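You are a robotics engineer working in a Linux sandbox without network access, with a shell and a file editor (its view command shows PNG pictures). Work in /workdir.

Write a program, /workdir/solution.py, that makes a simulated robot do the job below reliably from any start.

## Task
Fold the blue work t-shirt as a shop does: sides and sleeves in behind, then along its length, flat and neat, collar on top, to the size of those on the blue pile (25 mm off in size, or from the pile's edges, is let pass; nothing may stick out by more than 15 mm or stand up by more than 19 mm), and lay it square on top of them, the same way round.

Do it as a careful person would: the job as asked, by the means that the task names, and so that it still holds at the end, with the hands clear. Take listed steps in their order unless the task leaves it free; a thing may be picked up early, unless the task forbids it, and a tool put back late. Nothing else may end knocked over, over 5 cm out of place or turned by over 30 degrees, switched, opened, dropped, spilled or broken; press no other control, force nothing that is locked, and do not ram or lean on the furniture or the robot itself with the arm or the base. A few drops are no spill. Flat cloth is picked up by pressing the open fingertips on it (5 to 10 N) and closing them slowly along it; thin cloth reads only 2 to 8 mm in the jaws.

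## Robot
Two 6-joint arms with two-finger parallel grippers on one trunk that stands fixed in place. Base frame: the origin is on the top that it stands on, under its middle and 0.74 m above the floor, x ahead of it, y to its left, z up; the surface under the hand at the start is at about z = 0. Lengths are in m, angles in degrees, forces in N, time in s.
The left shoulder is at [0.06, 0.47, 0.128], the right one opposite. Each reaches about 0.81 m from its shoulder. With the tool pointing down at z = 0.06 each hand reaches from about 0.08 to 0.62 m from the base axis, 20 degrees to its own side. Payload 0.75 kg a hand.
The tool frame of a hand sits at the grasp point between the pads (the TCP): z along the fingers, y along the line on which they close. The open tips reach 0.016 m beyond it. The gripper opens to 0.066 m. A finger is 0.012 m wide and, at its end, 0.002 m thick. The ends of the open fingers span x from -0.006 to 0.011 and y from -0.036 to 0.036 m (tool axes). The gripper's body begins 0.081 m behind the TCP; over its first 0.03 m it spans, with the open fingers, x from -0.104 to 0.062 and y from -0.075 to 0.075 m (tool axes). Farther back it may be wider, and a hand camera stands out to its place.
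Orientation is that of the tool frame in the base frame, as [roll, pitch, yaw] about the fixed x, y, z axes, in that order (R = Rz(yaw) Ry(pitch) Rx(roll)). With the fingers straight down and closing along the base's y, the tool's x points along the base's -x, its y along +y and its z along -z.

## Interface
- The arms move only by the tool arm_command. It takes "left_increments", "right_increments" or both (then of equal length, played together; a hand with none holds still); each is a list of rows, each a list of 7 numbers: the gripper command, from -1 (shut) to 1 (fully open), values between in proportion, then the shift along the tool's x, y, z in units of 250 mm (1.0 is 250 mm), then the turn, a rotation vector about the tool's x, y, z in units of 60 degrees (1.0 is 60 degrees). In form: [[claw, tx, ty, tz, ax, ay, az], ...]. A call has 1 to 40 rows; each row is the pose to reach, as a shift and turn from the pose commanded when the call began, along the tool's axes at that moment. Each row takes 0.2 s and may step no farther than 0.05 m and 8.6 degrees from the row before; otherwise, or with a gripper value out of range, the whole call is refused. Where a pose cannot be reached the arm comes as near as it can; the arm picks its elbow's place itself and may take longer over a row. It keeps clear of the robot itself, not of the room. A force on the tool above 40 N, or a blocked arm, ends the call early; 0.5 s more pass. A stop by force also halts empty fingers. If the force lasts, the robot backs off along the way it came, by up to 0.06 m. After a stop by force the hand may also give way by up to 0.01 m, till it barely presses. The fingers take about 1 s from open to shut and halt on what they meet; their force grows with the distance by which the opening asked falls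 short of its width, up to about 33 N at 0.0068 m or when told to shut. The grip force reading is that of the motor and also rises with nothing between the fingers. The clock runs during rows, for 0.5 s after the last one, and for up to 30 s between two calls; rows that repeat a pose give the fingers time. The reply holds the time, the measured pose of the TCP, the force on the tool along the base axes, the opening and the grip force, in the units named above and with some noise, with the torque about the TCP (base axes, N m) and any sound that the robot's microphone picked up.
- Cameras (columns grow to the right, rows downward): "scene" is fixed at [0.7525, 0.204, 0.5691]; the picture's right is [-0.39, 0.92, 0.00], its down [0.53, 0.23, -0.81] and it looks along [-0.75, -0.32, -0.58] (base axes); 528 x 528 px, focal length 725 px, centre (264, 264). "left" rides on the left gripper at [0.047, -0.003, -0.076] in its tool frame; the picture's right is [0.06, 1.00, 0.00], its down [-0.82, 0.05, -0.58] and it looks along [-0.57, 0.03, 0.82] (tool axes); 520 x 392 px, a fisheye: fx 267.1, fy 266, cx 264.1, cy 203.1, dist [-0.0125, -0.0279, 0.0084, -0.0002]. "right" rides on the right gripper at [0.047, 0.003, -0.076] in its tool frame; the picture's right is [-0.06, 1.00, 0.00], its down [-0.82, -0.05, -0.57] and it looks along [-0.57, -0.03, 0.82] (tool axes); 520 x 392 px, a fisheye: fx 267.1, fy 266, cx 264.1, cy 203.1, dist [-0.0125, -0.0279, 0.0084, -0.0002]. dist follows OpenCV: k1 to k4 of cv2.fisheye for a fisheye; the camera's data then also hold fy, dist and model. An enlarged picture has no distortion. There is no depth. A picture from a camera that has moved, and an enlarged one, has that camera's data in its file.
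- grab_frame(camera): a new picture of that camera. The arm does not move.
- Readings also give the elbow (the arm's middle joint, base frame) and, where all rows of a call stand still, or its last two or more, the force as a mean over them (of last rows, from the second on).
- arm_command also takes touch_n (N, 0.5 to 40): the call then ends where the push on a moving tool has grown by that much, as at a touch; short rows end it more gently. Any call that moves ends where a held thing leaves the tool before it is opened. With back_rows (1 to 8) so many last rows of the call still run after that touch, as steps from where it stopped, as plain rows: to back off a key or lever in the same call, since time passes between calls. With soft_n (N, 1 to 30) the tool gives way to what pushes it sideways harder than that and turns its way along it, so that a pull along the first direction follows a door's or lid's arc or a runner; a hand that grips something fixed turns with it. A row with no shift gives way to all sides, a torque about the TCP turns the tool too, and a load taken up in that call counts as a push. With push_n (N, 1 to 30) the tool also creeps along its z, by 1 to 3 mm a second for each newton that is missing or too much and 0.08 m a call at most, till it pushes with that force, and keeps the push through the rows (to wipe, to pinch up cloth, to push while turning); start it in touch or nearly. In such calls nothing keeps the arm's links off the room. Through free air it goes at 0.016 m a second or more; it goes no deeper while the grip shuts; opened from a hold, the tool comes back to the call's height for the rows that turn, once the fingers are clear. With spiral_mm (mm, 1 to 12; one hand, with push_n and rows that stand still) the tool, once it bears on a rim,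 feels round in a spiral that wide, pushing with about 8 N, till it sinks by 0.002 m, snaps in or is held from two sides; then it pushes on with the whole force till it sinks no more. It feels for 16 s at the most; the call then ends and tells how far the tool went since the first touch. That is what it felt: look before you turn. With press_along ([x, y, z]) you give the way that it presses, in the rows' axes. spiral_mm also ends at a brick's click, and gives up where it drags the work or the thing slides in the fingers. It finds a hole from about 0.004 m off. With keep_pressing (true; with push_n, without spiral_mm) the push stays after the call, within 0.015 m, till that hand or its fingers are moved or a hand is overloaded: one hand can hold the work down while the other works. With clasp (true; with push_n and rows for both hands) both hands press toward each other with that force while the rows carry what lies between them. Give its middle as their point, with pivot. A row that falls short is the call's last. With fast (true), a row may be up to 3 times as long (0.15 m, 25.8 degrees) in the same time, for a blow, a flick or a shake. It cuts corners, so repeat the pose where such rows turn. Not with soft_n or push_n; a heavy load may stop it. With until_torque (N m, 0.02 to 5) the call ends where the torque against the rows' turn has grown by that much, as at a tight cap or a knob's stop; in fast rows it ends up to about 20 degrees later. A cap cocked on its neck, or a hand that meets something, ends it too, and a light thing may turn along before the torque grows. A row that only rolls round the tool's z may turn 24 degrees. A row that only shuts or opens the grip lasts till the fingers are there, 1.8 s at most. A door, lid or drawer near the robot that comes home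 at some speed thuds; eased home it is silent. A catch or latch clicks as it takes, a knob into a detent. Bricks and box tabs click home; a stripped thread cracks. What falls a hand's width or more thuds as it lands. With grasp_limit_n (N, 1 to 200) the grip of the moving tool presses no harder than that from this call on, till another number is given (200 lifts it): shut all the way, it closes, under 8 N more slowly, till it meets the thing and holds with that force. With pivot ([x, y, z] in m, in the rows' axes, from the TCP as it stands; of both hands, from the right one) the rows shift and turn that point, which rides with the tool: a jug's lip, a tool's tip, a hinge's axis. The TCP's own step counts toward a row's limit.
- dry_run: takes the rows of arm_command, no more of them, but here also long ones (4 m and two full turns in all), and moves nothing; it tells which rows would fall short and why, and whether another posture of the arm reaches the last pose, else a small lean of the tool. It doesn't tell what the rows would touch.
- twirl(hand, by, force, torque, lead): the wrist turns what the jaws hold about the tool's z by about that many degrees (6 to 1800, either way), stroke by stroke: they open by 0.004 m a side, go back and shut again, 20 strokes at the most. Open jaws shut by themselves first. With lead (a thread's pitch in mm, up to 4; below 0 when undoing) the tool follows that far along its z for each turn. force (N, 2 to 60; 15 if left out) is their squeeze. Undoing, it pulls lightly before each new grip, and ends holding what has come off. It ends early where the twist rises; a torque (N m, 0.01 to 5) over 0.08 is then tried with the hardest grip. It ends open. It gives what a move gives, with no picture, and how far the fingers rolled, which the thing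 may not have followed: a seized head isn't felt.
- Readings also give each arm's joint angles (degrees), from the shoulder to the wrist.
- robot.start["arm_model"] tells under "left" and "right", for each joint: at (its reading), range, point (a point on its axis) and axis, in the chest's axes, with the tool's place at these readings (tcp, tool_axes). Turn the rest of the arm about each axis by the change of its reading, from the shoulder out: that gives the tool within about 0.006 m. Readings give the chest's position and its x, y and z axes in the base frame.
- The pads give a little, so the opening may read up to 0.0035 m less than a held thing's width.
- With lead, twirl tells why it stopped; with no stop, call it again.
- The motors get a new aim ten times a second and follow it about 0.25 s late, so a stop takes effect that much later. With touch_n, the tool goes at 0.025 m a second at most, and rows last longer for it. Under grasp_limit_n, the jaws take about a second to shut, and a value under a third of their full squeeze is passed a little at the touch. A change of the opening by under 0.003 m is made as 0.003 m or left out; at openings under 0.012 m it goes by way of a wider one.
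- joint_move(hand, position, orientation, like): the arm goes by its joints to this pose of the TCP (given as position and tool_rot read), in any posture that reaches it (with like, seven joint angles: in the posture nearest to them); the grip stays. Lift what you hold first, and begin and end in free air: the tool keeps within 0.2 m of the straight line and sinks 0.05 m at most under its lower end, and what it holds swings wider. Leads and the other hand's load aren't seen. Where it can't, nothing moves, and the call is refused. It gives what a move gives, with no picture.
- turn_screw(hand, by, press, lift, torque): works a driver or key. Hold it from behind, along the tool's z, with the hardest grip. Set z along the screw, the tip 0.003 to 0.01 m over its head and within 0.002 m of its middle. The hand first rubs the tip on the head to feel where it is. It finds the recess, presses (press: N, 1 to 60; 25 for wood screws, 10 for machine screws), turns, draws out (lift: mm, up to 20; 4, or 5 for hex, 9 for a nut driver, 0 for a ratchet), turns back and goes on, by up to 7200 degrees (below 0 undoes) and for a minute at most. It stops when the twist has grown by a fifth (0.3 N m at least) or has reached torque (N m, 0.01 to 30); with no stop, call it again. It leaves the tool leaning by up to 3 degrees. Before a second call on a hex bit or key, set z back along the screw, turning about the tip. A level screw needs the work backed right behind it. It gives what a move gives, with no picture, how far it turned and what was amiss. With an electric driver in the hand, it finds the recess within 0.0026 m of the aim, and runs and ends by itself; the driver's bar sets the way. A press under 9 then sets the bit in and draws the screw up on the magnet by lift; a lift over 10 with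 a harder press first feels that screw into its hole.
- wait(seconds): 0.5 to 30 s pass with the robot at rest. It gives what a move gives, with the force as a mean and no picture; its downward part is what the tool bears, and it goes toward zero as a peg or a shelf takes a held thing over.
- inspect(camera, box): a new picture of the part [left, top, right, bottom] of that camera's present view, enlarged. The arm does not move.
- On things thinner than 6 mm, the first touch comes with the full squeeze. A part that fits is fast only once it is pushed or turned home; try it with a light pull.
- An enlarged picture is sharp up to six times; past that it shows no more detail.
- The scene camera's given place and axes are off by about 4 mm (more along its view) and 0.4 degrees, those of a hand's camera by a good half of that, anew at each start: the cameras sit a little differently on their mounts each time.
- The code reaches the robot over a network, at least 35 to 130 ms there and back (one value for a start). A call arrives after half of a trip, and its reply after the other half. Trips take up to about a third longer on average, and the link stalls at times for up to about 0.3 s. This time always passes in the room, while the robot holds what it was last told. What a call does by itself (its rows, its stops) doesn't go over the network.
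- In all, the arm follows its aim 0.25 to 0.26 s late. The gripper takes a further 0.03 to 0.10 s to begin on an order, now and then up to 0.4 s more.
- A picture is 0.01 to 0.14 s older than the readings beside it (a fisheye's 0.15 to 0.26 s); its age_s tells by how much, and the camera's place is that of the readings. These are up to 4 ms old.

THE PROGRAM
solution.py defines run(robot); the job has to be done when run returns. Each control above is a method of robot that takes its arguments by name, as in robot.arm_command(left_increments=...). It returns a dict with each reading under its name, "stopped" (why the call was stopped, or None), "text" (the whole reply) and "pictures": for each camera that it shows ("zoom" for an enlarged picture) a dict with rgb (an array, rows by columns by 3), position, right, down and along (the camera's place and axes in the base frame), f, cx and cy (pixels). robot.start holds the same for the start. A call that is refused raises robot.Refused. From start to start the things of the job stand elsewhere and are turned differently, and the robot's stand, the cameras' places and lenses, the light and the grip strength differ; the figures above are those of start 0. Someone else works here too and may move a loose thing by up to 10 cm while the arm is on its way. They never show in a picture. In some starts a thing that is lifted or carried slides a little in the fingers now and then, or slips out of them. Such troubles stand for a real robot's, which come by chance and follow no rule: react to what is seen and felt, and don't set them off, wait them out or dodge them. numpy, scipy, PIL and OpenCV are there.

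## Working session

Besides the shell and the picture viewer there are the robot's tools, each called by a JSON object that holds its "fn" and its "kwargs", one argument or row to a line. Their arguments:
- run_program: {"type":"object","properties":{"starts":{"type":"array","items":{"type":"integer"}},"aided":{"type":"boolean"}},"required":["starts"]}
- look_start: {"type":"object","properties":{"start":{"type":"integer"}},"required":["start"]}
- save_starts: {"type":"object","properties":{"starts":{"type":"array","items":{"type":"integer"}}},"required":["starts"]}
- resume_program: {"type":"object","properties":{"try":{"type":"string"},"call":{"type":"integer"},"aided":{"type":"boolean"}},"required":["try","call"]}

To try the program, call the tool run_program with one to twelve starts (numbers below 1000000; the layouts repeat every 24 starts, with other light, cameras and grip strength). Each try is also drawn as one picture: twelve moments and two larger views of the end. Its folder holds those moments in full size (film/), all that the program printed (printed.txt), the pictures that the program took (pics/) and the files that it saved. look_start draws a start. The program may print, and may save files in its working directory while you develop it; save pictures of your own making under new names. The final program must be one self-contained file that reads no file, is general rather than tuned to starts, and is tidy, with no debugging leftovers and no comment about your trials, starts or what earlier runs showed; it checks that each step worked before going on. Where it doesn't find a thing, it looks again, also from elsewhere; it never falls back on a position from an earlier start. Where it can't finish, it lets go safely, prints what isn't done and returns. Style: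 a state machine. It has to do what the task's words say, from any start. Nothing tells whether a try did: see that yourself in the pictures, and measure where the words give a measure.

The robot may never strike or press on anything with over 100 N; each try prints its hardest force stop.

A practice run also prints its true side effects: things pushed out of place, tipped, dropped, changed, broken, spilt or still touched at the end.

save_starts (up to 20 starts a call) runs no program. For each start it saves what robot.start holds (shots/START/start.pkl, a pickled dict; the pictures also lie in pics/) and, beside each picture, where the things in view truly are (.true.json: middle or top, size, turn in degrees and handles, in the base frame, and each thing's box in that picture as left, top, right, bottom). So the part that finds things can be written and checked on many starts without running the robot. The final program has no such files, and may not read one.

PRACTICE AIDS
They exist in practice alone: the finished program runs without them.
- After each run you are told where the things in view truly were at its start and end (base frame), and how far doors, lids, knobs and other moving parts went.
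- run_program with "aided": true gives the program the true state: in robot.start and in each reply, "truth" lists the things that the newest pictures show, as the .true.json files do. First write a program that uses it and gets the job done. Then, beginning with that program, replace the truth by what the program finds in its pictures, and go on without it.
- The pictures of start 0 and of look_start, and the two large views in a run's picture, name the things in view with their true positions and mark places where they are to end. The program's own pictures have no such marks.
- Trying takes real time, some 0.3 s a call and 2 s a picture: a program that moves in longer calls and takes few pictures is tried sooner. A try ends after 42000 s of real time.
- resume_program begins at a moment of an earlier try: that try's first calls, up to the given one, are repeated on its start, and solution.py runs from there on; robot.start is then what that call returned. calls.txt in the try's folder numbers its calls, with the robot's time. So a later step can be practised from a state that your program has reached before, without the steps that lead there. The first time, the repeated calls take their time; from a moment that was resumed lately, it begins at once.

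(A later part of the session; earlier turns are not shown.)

```bash
cd /workdir && for r in 019 020 021 022 023; do echo == $r; cut -c1-330 runs/${r}_start171/log.txt | grep -v text: | tail -32; done 2>/dev/null | head -150; cat dev/exp021.py
```

```text
== 019
[1 t=64.2 real=1] strip L[0.297 0.05  0.309] F[  7 -15   8] w0.0325 R[ 0.328 -0.501  0.316] F[-6  0 -5] w0.0330 
[4 t=66.1 real=4] strip L[0.347 0.103 0.272] F[ 1 -2  2] w0.0325 R[ 0.33  -0.283  0.296] F[-4 -4 -3] w0.0330 
edges 0.22600000000000012 0.4680000000000003
[7 t=71.6 real=8] fold L[ 0.246 -0.235  0.087] F[-6 16  0] w0.0325 R[ 0.451 -0.248  0.098] F[-7 -4  0] w0.0330 
[10 t=72.7 real=12] fold L[ 0.247 -0.236  0.042] F[ 0 -2  3] w0.0395 R[ 0.455 -0.247  0.052] F[0 0 2] w0.0400 
[11 t=73.8 real=23] fold L[ 0.247 -0.24   0.02 ] F[ 2 -4  8] w0.0395 R[ 0.454 -0.247  0.02 ] F[ 0 -1  5] w0.0400 
[12 t=79.4 real=98] fold L[ 0.248 -0.24   0.02 ] F[-2  6  7] w0.0035 R[ 0.454 -0.244  0.019] F[1 1 8] w0.0035 
   truth fold own [[0.405, 0.049, 0.002], [0.262, 0.044, 0.002], [0.391, -0.487, 0.001], [0.287, -0.494, 0.005]] N [0.347, -0.609, 0.002] open 0.49 top 0.029 corners [[0.488, -0.584, 0.013], [0.483, 0.038, 0.006], [0.189, 0.029, 0.002], [0.234, -0.614, 0.009]]
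D 0.20534562992955763 [ 0.253 -0.248  0.001] [ 0.455 -0.246  0.   ]
[16 t=80.8 real=119] fold L[ 0.245 -0.217  0.09 ] F[  6 -20  -1] w0.0035 R[ 0.453 -0.229  0.104] F[ 2  0 -5] w0.0030 
   truth lift1 own [[0.404, 0.04, 0.002], [0.262, 0.044, 0.002], [0.387, -0.456, 0.001], [0.282, -0.459, 0.005]] N [0.339, -0.576, 0.002] open 0.46 top 0.101 corners [[0.479, -0.555, 0.015], [0.483, 0.03, 0.006], [0.189, 0.03, 0.002], [0.222, -0.573, 0.001]]
[18 t=82.2 real=132] lift1 L[ 0.235 -0.132  0.242] F[ 1 -3 -4] w0.0035 R[ 0.441 -0.156  0.265] F[-10  -8  -6] w0.0030 
   truth lift2 own [[0.394, -0.044, 0.002], [0.27, 0.006, 0.002], [0.377, -0.228, 0.001], [0.282, -0.228, 0.015]] N [0.339, -0.36, 0.002] open 0.27 top 0.261 corners [[0.478, -0.336, 0.011], [0.473, -0.046, 0.004], [0.209, 0.039, 0.011], [0.226, -0.365, 0.001]]
[20 t=85.5 real=161] lift2 L[0.22  0.029 0.393] F[ 2 -4 -1] w0.0035 R[ 0.221 -0.18   0.403] F[4 6 4] w0.0030 
   truth hang3 own [[0.231, -0.181, 0.083], [0.297, 0.062, 0.087], [0.239, -0.01, 0.04], [0.227, -0.116, 0.084]] N [0.198, -0.064, 0.008] open 0.11 top 0.4 corners [[0.308, 0.063, 0.094], [0.166, 0.072, 0.034], [0.137, -0.235, 0.069], [0.266, -0.205, 0.096]]
[22 t=88.5 real=185] hang3 L[0.337 0.029 0.208] F[-7 12 -5] w0.0035 R[ 0.338 -0.184  0.206] F[-5 -5 -2] w0.0030 
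   truth half own [[0.226, -0.195, 0.009], [0.314, 0.046, 0.002], [0.179, -0.009, 0.003], [0.217, -0.132, 0.001]] N [0.172, -0.052, 0.002] open 0.24 top 0.206 corners [[0.359, -0.209, 0.053], [0.371, 0.122, 0.024], [0.099, 0.07, 0.014], [0.115, -0.224, 0.004]]
[24 t=90.9 real=212] half L[0.505 0.03  0.038] F[-11  10   0] w0.0035 R[ 0.507 -0.181  0.038] F[-9 -5  0] w0.0030 
   truth down3 own [[0.269, -0.191, 0.01], [0.347, 0.049, 0.001], [0.221, 0.005, 0.001], [0.257, -0.129, 0.002]] N [0.177, -0.044, 0.004] open 0.34 top 0.056 corners [[0.519, -0.196, 0.001], [0.509, 0.07, 0.026], [0.186, 0.11, 0.014], [0.197, -0.24, 0.006]]
[26 t=92.2 real=225] down3 L[0.508 0.03  0.038] F[-11  11   0] w0.0305 R[ 0.51  -0.181  0.038] F[-8 -4  0] w0.0300 
[27 t=96.2 real=237] down3 L[0.302 0.101 0.261] F[  8 -12   6] w0.0305 R[ 0.303 -0.251  0.263] F[7 6 4] w0.0300 
   truth end own [[0.269, -0.191, 0.01], [0.347, 0.049, 0.001], [0.221, 0.005, 0.001], [0.257, -0.129, 0.001]] N [0.177, -0.044, 0.004] open 0.35 top 0.05 corners [[0.521, -0.196, 0.014], [0.518, 0.066, 0.018], [0.186, 0.111, 0.013], [0.197, -0.24, 0.005]]
[31 t=99.5 real=241] end L[0.299 0.304 0.268] F[ 6 -4  3] w0.0305 R[ 0.301 -0.082  0.265] F[-4 -7 -4] w0.0300 
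== 020
[1 t=63.8 real=1] fold L[ 0.273 -0.063  0.118] F[-4 16 -3] w0.0325 R[ 0.423 -0.253  0.118] F[-6 -3 -1] w0.0330 
[2 t=64.8 real=3] fold L[ 0.274 -0.066  0.052] F[ 0 -2  4] w0.0655 R[ 0.427 -0.251  0.051] F[0 0 3] w0.0660 
[3 t=65.7 real=12] fold L[ 0.276 -0.07   0.027] F[-1  1 10] w0.0653 R[ 0.428 -0.249  0.02 ] F[1 1 7] w0.0660 
[4 t=68.3 real=53] fold L[ 0.275 -0.072  0.027] F[ 0 -4  9] w0.0045 R[ 0.427 -0.247  0.02 ] F[1 1 7] w0.0060 
   truth fold own [[0.407, 0.04, 0.002], [0.287, 0.024, 0.002], [0.39, -0.472, 0.001], [0.286, -0.476, 0.005]] N [0.343, -0.593, 0.002] open 0.46 top 0.038 corners [[0.485, -0.572, 0.013], [0.483, 0.031, 0.01], [0.23, 0.034, 0.014], [0.226, -0.59, 0.001]]
[8 t=70.0 real=81] fold L[ 0.275 -0.062  0.062] F[ 0 -3 -5] w0.0043 R[ 0.423 -0.25   0.066] F[ 0  1 -5] w0.0053 
   truth lift1 own [[0.408, 0.032, 0.002], [0.285, 0.029, 0.002], [0.388, -0.466, 0.001], [0.283, -0.467, 0.005]] N [0.338, -0.586, 0.002] open 0.45 top 0.074 corners [[0.481, -0.567, 0.013], [0.483, 0.018, 0.011], [0.225, 0.043, 0.015], [0.226, -0.586, 0.009]]
[12 t=71.4 real=100] lift1 L[ 0.27  -0.073  0.158] F[-1  7  0] w0.0043 R[ 0.421 -0.24   0.206] F[ 1  1 -4] w0.0053 
   truth lift2 own [[0.346, -0.068, 0.002], [0.249, -0.053, 0.028], [0.404, -0.399, 0.001], [0.303, -0.383, 0.005]] N [0.372, -0.513, 0.002] open 0.31 top 0.214 corners [[0.511, -0.469, 0.008], [0.422, -0.057, 0.007], [0.215, -0.026, 0.048], [0.249, -0.526, 0.006]]
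== 021
   truth hang2 own [[0.392, 0.242, 0.451], [0.367, 0.229, 0.127], [0.352, -0.315, 0.018], [0.385, -0.314, 0.307]] N [0.37, -0.427, 0.376] open 0.13 top 0.52 corners [[0.368, -0.455, 0.301], [0.392, 0.242, 0.451], [0.356, 0.231, 0.514], [0.368, -0.455, 0.301]]
[7 t=54.9 real=186] hang2 L[0.191 0.227 0.336] F[ 2 -6  4] w0.0045 R[ 0.182 -0.411  0.323] F[2 0 3] w0.0032 
   truth flap1 own [[0.212, 0.248, 0.259], [0.302, 0.234, 0.041], [0.362, -0.292, 0.001], [0.21, -0.302, 0.108]] N [0.187, -0.427, 0.172] open 0.3 top 0.334 corners [[0.337, -0.334, 0.015], [0.316, 0.233, 0.041], [0.179, 0.238, 0.3], [0.17, -0.445, 0.25]]
[9 t=58.7 real=230] flap1 L[0.465 0.227 0.072] F[-9  5  1] w0.0045 R[ 0.478 -0.403  0.032] F[-8 -1  2] w0.0032 
   truth down own [[0.433, 0.247, 0.041], [0.303, 0.231, 0.041], [0.37, -0.293, 0.001], [0.316, -0.299, 0.007]] N [0.351, -0.428, 0.002] open 0.54 top 0.071 corners [[0.478, -0.422, 0.009], [0.468, 0.245, 0.046], [0.203, 0.233, 0.044], [0.216, -0.422, 0.006]]
[11 t=59.7 real=245] down L[0.468 0.22  0.072] F[-8  7  0] w0.0045 R[ 0.48  -0.397  0.031] F[-8 -1  0] w0.0032 
[12 t=61.3 real=264] down L[0.468 0.221 0.072] F[1 0 1] w0.0305 R[ 0.48  -0.398  0.031] F[-1 -1  0] w0.0302 
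[13 t=62.5 real=278] strip L[0.477 0.228 0.166] F[ 1 -1 -4] w0.0305 R[ 0.489 -0.406  0.127] F[ 2  0 -4] w0.0302 
[14 t=64.0 real=279] strip L[0.445 0.149 0.306] F[-1  0 -4] w0.0305 R[ 0.452 -0.401  0.288] F[ 1  0 -4] w0.0302 
[17 t=65.8 real=282] strip L[0.3   0.149 0.311] F[ 6 -9  5] w0.0305 R[ 0.274 -0.351  0.297] F[6 3 4] w0.0302 
[20 t=69.0 real=285] strip L[0.348 0.303 0.267] F[ 8 -5  4] w0.0305 R[ 0.33  -0.122  0.296] F[-5 -9 -6] w0.0302 
   truth strip own [[0.431, 0.243, 0.041], [0.303, 0.23, 0.041], [0.37, -0.293, 0.001], [0.316, -0.298, 0.007]] N [0.352, -0.426, 0.002] open 0.54 top 0.064 corners [[0.492, -0.401, 0.008], [0.479, 0.239, 0.048], [0.203, 0.233, 0.044], [0.217, -0.423, 0.006]]
top -0.44599999999999973 edges 0.22600000000000012 0.4820000000000003
[24 t=74.4 real=291] fold L[ 0.27  -0.025  0.148] F[-3 13 -2] w0.0305 R[ 0.436 -0.18   0.151] F[0 0 4] w0.0302 
[25 t=75.8 real=292] fold L[ 0.272 -0.078  0.053] F[ 0 -1  3] w0.0660 R[ 0.437 -0.08   0.05 ] F[0 1 4] w0.0660 
[26 t=76.7 real=299] fold L[ 0.273 -0.08   0.026] F[ 0 -2  9] w0.0660 R[ 0.438 -0.079  0.021] F[0 0 9] w0.0660 
[27 t=79.1 real=342] fold L[ 0.273 -0.081  0.026] F[ 1 -7  9] w0.0063 R[ 0.438 -0.078  0.02 ] F[-2 -1 11] w0.0057 
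   truth fold own [[0.434, 0.219, 0.041], [0.298, 0.205, 0.041], [0.373, -0.274, 0.001], [0.317, -0.277, 0.007]] N [0.352, -0.404, 0.002] open 0.5 top 0.065 corners [[0.496, -0.375, 0.008], [0.472, 0.216, 0.054], [0.197, 0.205, 0.044], [0.218, -0.401, 0.011]]
D 0.167972785422495 [ 0.275 -0.082  0.001] [ 0.439 -0.08   0.001]
[31 t=81.5 real=385] fold L[ 0.256 -0.043  0.247] F[ 1 -2 -4] w0.0060 R[ 0.418 -0.069  0.25 ] F[ 1  2 -4] w0.0057 
   truth lift2 own [[0.446, 0.073, 0.002], [0.305, 0.081, 0.002], [0.313, -0.05, 0.001], [0.314, -0.096, 0.022]] N [0.322, -0.217, 0.002] open 0.25 top 0.265 corners [[0.486, 0.071, 0.006], [0.202, 0.097, 0.002], [0.193, -0.21, 0.007], [0.472, -0.206, 0.007]]
[33 t=85.0 real=433] lift2 L[0.207 0.006 0.386] F[  3 -15  10] w0.0053 R[ 0.21  -0.16   0.392] F[4 8 5] w0.0057 
   truth hang3 own [[0.238, -0.15, 0.064], [0.214, -0.023, 0.063], [0.211, -0.039, 0.129], [0.176, -0.114, 0.144]] N [0.172, -0.103, 0.048] open 0.07 top 0.401 corners [[0.266, -0.195, 0.075], [0.227, 0.058, 0.33], [0.183, 0.056, 0.292], [0.184, -0.187, 0.33]]
[35 t=88.1 real=477] hang3 L[0.324 0.008 0.198] F[ 0 -4  3] w0.0053 R[ 0.329 -0.164  0.196] F[-6 -6 -5] w0.0055 
   truth half own [[0.185, -0.181, 0.005], [0.168, -0.015, 0.004], [0.226, -0.028, 0.006], [0.238, -0.111, 0.006]] N [0.133, -0.091, 0.003] open 0.19 top 0.206 corners [[0.344, -0.212, 0.098], [0.342, 0.068, 0.148], [0.135, 0.046, 0.003], [0.161, -0.228, 0.009]]
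[37 t=90.3 real=514] half L[0.489 0.007 0.037] F[-9 10  1] w0.0053 R[ 0.497 -0.161  0.038] F[-10  -7   0] w0.0057 
   truth down3 own [[0.217, -0.181, 0.005], [0.211, -0.002, 0.004], [0.266, -0.021, 0.006], [0.273, -0.109, 0.008]] N [0.173, -0.08, 0.002] open 0.29 top 0.049 corners [[0.51, -0.196, 0.022], [0.504, 0.069, 0.017], [0.175, 0.056, 0.011], [0.205, -0.231, 0.005]]
[39 t=91.4 real=531] down3 L[0.493 0.007 0.037] F[-4  4  2] w0.0302 R[ 0.499 -0.164  0.038] F[-7 -5  2] w0.0295 
[40 t=94.0 real=549] down3 L[0.3   0.102 0.26 ] F[ 4 -7  1] w0.0302 R[ 0.306 -0.252  0.263] F[6 4 3] w0.0297 
   truth end own [[0.217, -0.181, 0.005], [0.212, -0.001, 0.004], [0.266, -0.021, 0.006], [0.273, -0.108, 0.007]] N [0.174, -0.08, 0.002] open 0.3 top 0.042 corners [[0.521, -0.2, 0.026], [0.509, 0.072, 0.035], [0.175, 0.056, 0.011], [0.205, -0.231, 0.005]]
[44 t=97.2 real=553] end L[0.3   0.354 0.268] F[ 6 -4  3] w0.0302 R[ 0.271 -0.122  0.265] F[-4 -8 -6] w0.0297 
[46 t=99.3 real=555] end L[0.3   0.354 0.268] F[ 6 -4  4] w0.0302 R[ 0.5   -0.122  0.267] F[-4 -3 -2] w0.0297 
== 022
[1 t=96.0 real=80]  L[0.492 0.007 0.037] F[-3  4  1] w0.0203 R[ 0.499 -0.164  0.038] F[-7 -4  1] w0.0198 
   truth open own [[0.217, -0.181, 0.005], [0.212, -0.001, 0.004], [0.266, -0.021, 0.006], [0.273, -0.108, 0.007]] N [0.174, -0.08, 0.002] open 0.3 top 0.046 corners [[0.516, -0.198, 0.032], [0.504, 0.07, 0.028], [0.175, 0.056, 0.011], [0.205, -0.231, 0.005]]
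[3 t=97.5 real=105] open L[0.549 0.006 0.035] F[-2  0  2] w0.0203 R[ 0.555 -0.162  0.034] F[-12  -8   1] w0.0198 
   truth swept own [[0.268, -0.182, 0.005], [0.263, -0.001, 0.004], [0.317, -0.021, 0.006], [0.324, -0.109, 0.009]] N [0.226, -0.081, 0.002] open 0.3 top 0.039 corners [[0.574, -0.196, 0.025], [0.564, 0.071, 0.031], [0.229, 0.056, 0.011], [0.258, -0.232, 0.008]]
[5 t=101.0 real=137] swept L[0.301 0.302 0.267] F[ 6 -4  4] w0.0203 R[ 0.503 -0.122  0.202] F[9 8 2] w0.0198 
   truth end own [[0.269, -0.182, 0.005], [0.263, -0.001, 0.004], [0.317, -0.022, 0.006], [0.325, -0.11, 0.008]] N [0.227, -0.081, 0.002] open 0.3 top 0.039 corners [[0.577, -0.201, 0.023], [0.562, 0.073, 0.031], [0.229, 0.056, 0.01], [0.259, -0.233, 0.007]]
[8 t=104.7 real=141] end R[ 0.468 -0.335  0.057] F[1 0 2] w0.0660 
[10 t=106.3 real=142] profile R[ 0.508 -0.168  0.087] F[-10  -7  -1] w0.0660 
[11 t=108.1 real=159] profile R[ 0.514 -0.173  0.024] F[ 4  2 15] w0.0203 
   truth press own [[0.27, -0.183, 0.005], [0.264, -0.002, 0.004], [0.317, -0.022, 0.006], [0.326, -0.111, 0.009]] N [0.229, -0.082, 0.002] open 0.3 top 0.039 corners [[0.576, -0.203, 0.02], [0.563, 0.074, 0.031], [0.229, 0.055, 0.01], [0.262, -0.235, 0.008]]
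[13 t=109.2 real=176] press R[ 0.508 -0.176  0.07 ] F[ 2  1 -4] w0.0200 
   truth pressed own [[0.27, -0.183, 0.005], [0.263, -0.002, 0.004], [0.317, -0.022, 0.006], [0.325, -0.11, 0.008]] N [0.229, -0.082, 0.002] open 0.3 top 0.039 corners [[0.576, -0.203, 0.02], [0.562, 0.073, 0.031], [0.229, 0.055, 0.01], [0.261, -0.234, 0.007]]
[15 t=111.0 real=190] pressed R[ 0.51  -0.106  0.02 ] F[ 6  5 12] w0.0203 
   truth press own [[0.27, -0.183, 0.005], [0.264, -0.002, 0.004], [0.317, -0.022, 0.006], [0.326, -0.11, 0.008]] N [0.229, -0.082, 0.002] open 0.3 top 0.039 corners [[0.576, -0.201, 0.023], [0.563, 0.074, 0.031], [0.229, 0.055, 0.01], [0.261, -0.234, 0.008]]
[17 t=112.3 real=205] press R[ 0.507 -0.109  0.069] F[ 2  2 -6] w0.0200 
   truth pressed own [[0.27, -0.183, 0.005], [0.263, -0.002, 0.004], [0.317, -0.022, 0.006], [0.325, -0.11, 0.008]] N [0.229, -0.082, 0.002] open 0.3 top 0.039 corners [[0.577, -0.202, 0.02], [0.562, 0.073, 0.031], [0.229, 0.055, 0.01], [0.261, -0.234, 0.007]]
[19 t=115.2 real=207] pressed R[ 0.467 -0.335  0.057] F[0 1 2] w0.0658 
   truth profile own [[0.27, -0.183, 0.005], [0.263, -0.002, 0.004], [0.317, -0.022, 0.006], [0.325, -0.11, 0.008]] N [0.229, -0.082, 0.002] open 0.3 top 0.039 corners [[0.577, -0.202, 0.02], [0.562, 0.073, 0.031], [0.229, 0.055, 0.01], [0.261, -0.234, 0.007]]
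== 023
[18 t=106.6 real=66] scan1 R[ 0.432 -0.2    0.179] F[11  7  2] w0.0660 
[20 t=108.1 real=68] scan1 R[ 0.313 -0.202  0.183] F[7 7 2] w0.0660 
[22 t=109.6 real=69] scan1 R[ 0.311 -0.083  0.185] F[-5 -8 -3] w0.0660 
[24 t=111.0 real=71] scan1 R[0.3   0.038 0.184] F[ -6 -15  -5] w0.0660 
[26 t=113.5 real=73] scan1 R[ 0.304 -0.351  0.215] F[5 4 1] w0.0660 
[27 t=117.5 real=91] scan1 L[0.5   0.034 0.027] F[ 1 -3 12] w0.0300 
   truth press own [[0.221, -0.182, 0.005], [0.216, -0.001, 0.004], [0.27, -0.021, 0.006], [0.278, -0.109, 0.008]] N [0.18, -0.08, 0.002] open 0.3 top 0.036 corners [[0.528, -0.201, 0.02], [0.522, 0.069, 0.002], [0.182, 0.056, 0.011], [0.211, -0.232, 0.006]]
[29 t=118.5 real=107] press L[0.495 0.041 0.085] F[ 1  0 -4] w0.0302 
   truth pressed own [[0.221, -0.182, 0.005], [0.216, -0.001, 0.004], [0.27, -0.021, 0.006], [0.277, -0.109, 0.008]] N [0.18, -0.08, 0.002] open 0.31 top 0.036 corners [[0.528, -0.201, 0.02], [0.519, 0.074, 0.019], [0.182, 0.056, 0.01], [0.211, -0.232, 0.006]]
[31 t=121.4 real=122] pressed L[ 0.495 -0.048  0.022] F[ 1 -3  8] w0.0302 
   truth press own [[0.221, -0.182, 0.005], [0.216, -0.001, 0.004], [0.27, -0.021, 0.006], [0.278, -0.109, 0.008]] N [0.18, -0.08, 0.002] open 0.31 top 0.036 corners [[0.528, -0.202, 0.02], [0.52, 0.072, 0.021], [0.182, 0.056, 0.011], [0.211, -0.232, 0.006]]
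[33 t=122.5 real=137] press L[ 0.491 -0.042  0.076] F[ 2  0 -5] w0.0302 
   truth pressed own [[0.221, -0.182, 0.005], [0.216, -0.001, 0.004], [0.27, -0.021, 0.006], [0.277, -0.109, 0.008]] N [0.18, -0.08, 0.002] open 0.31 top 0.036 corners [[0.528, -0.201, 0.02], [0.518, 0.075, 0.019], [0.181, 0.056, 0.01], [0.211, -0.232, 0.006]]
[35 t=125.1 real=141] pressed L[0.298 0.352 0.268] F[ 5 -3  2] w0.0302 
[36 t=128.1 real=157] pressed R[ 0.507 -0.177  0.026] F[ 1  1 13] w0.0300 
   truth press own [[0.223, -0.183, 0.005], [0.216, -0.002, 0.004], [0.27, -0.021, 0.006], [0.279, -0.11, 0.009]] N [0.181, -0.082, 0.002] open 0.31 top 0.033 corners [[0.532, -0.202, 0.007], [0.518, 0.075, 0.019], [0.181, 0.055, 0.01], [0.214, -0.234, 0.007]]
[38 t=129.2 real=173] press R[ 0.5   -0.181  0.084] F[ 2  1 -5] w0.0300 
   truth pressed own [[0.223, -0.183, 0.005], [0.216, -0.002, 0.004], [0.27, -0.021, 0.006], [0.278, -0.11, 0.008]] N [0.181, -0.082, 0.002] open 0.31 top 0.033 corners [[0.53, -0.203, 0.014], [0.518, 0.075, 0.019], [0.181, 0.055, 0.01], [0.213, -0.234, 0.007]]
[40 t=131.2 real=186] pressed R[ 0.504 -0.115  0.025] F[-1  0 12] w0.0302 
   truth press own [[0.223, -0.183, 0.005], [0.216, -0.002, 0.004], [0.27, -0.021, 0.006], [0.279, -0.11, 0.008]] N [0.181, -0.082, 0.002] open 0.31 top 0.034 corners [[0.533, -0.201, 0.014], [0.518, 0.075, 0.019], [0.181, 0.055, 0.01], [0.213, -0.233, 0.007]]
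[42 t=132.3 real=202] press R[ 0.499 -0.12   0.081] F[ 1  2 -4] w0.0300 
   truth pressed own [[0.222, -0.183, 0.005], [0.216, -0.002, 0.004], [0.27, -0.021, 0.006], [0.278, -0.11, 0.008]] N [0.181, -0.082, 0.002] open 0.31 top 0.033 corners [[0.53, -0.204, 0.013], [0.518, 0.075, 0.019], [0.181, 0.055, 0.01], [0.213, -0.233, 0.007]]
[44 t=133.8 real=205] scan2 R[ 0.519 -0.222  0.185] F[-12  -5  -4] w0.0660 
[46 t=135.3 real=207] scan2 R[ 0.52  -0.122  0.187] F[-12  -8  -4] w0.0660 
[48 t=136.8 real=209] scan2 R[ 0.498 -0.024  0.185] F[-10 -10  -4] w0.0660 
[50 t=138.0 real=210] scan2 R[0.487 0.036 0.183] F[3 5 3] w0.0660 
[52 t=139.3 real=212] scan2 R[0.411 0.039 0.167] F[ 9 15  2] w0.0660 
[54 t=140.8 real=214] scan2 R[ 0.423 -0.078  0.173] F[13 14  4] w0.0660 
[56 t=142.2 real=215] scan2 R[ 0.432 -0.199  0.178] F[11  8  1] w0.0660 
[58 t=143.7 real=217] scan2 R[ 0.314 -0.201  0.181] F[6 7 2] w0.0660 
[60 t=145.2 real=219] scan2 R[ 0.31  -0.082  0.184] F[-6 -9 -4] w0.0660 
[62 t=146.6 real=220] scan2 R[0.3   0.036 0.183] F[ -7 -14  -5] w0.0660 
import sys; sys.path.insert(0,'/workdir/dev')
from x171 import *
import x171
def run(robot):
    robot,H,P=setup(robot,26); robot.tag='side'
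    PS=np.array([.447,-.592]); PH=np.array([.478,.02])
    T={LEFT:(PH,H.arm[LEFT].leaning(at(PH,.08),-90,-90)),RIGHT:(PS,tool(90))}
    H.move({h:(at(xy,.12),R) for h,(xy,R) in T.items()})
    H.pinch(T,opening=.045)
    D=norm(H.tip(LEFT)[:2]-H.tip(RIGHT)[:2])+.022; yl=.225; x1=.18
    def X(x,z,dx=0,dz=0,D=D,y=yl): return {LEFT:P(LEFT,(x+dx,y,z+dz),-90),RIGHT:P(RIGHT,(x,y-D,z),90)}
    H.move(X(.46,.11,D=D-.02,y=.03),X(.38,.35,D=D-.01,y=.05),X(.37,.52,y=.1),X(.37,.51)); robot.scene('hang2')
    H.move(X(.37,.475,dz=.02),X(x1,.305,.01,.015),step=.03); robot.scene('flap1')
    H.move(X(x1+.155,.165,.0,.025),X(x1+.30,.012,-.01,.04),step=.03); robot.scene('down')
    H.move(X(x1+.30,.012,-.01,.04,D-.02,yl-.01))
    H.grip({h:.03 for h in HANDS})
    V=[]; robot.tag='strip'; H.move(X(x1+.31,.12,-.01,.04))
    for l,r in (((.45,.15,.3),(.45,-.4,.28)),((.3,.15,.3),(.27,-.35,.28)),((.35,.3,.25),(.33,-.12,.28))):
        H.move({LEFT:P(LEFT,l,-90),RIGHT:P(RIGHT,r,90 if r[1]<-.3 else 0)},rest=1); V+=[H.look(h) for h in HANDS]
    robot.scene(); save(robot,H,'strip')
    if 'fake' in os.getcwd(): x171.cloth_share=lambda V,G,z:(abs(G.xy[...,0]-.345)<.14)&(G.xy[...,1]>-.45)
    hang3(robot,H,P,V)
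```

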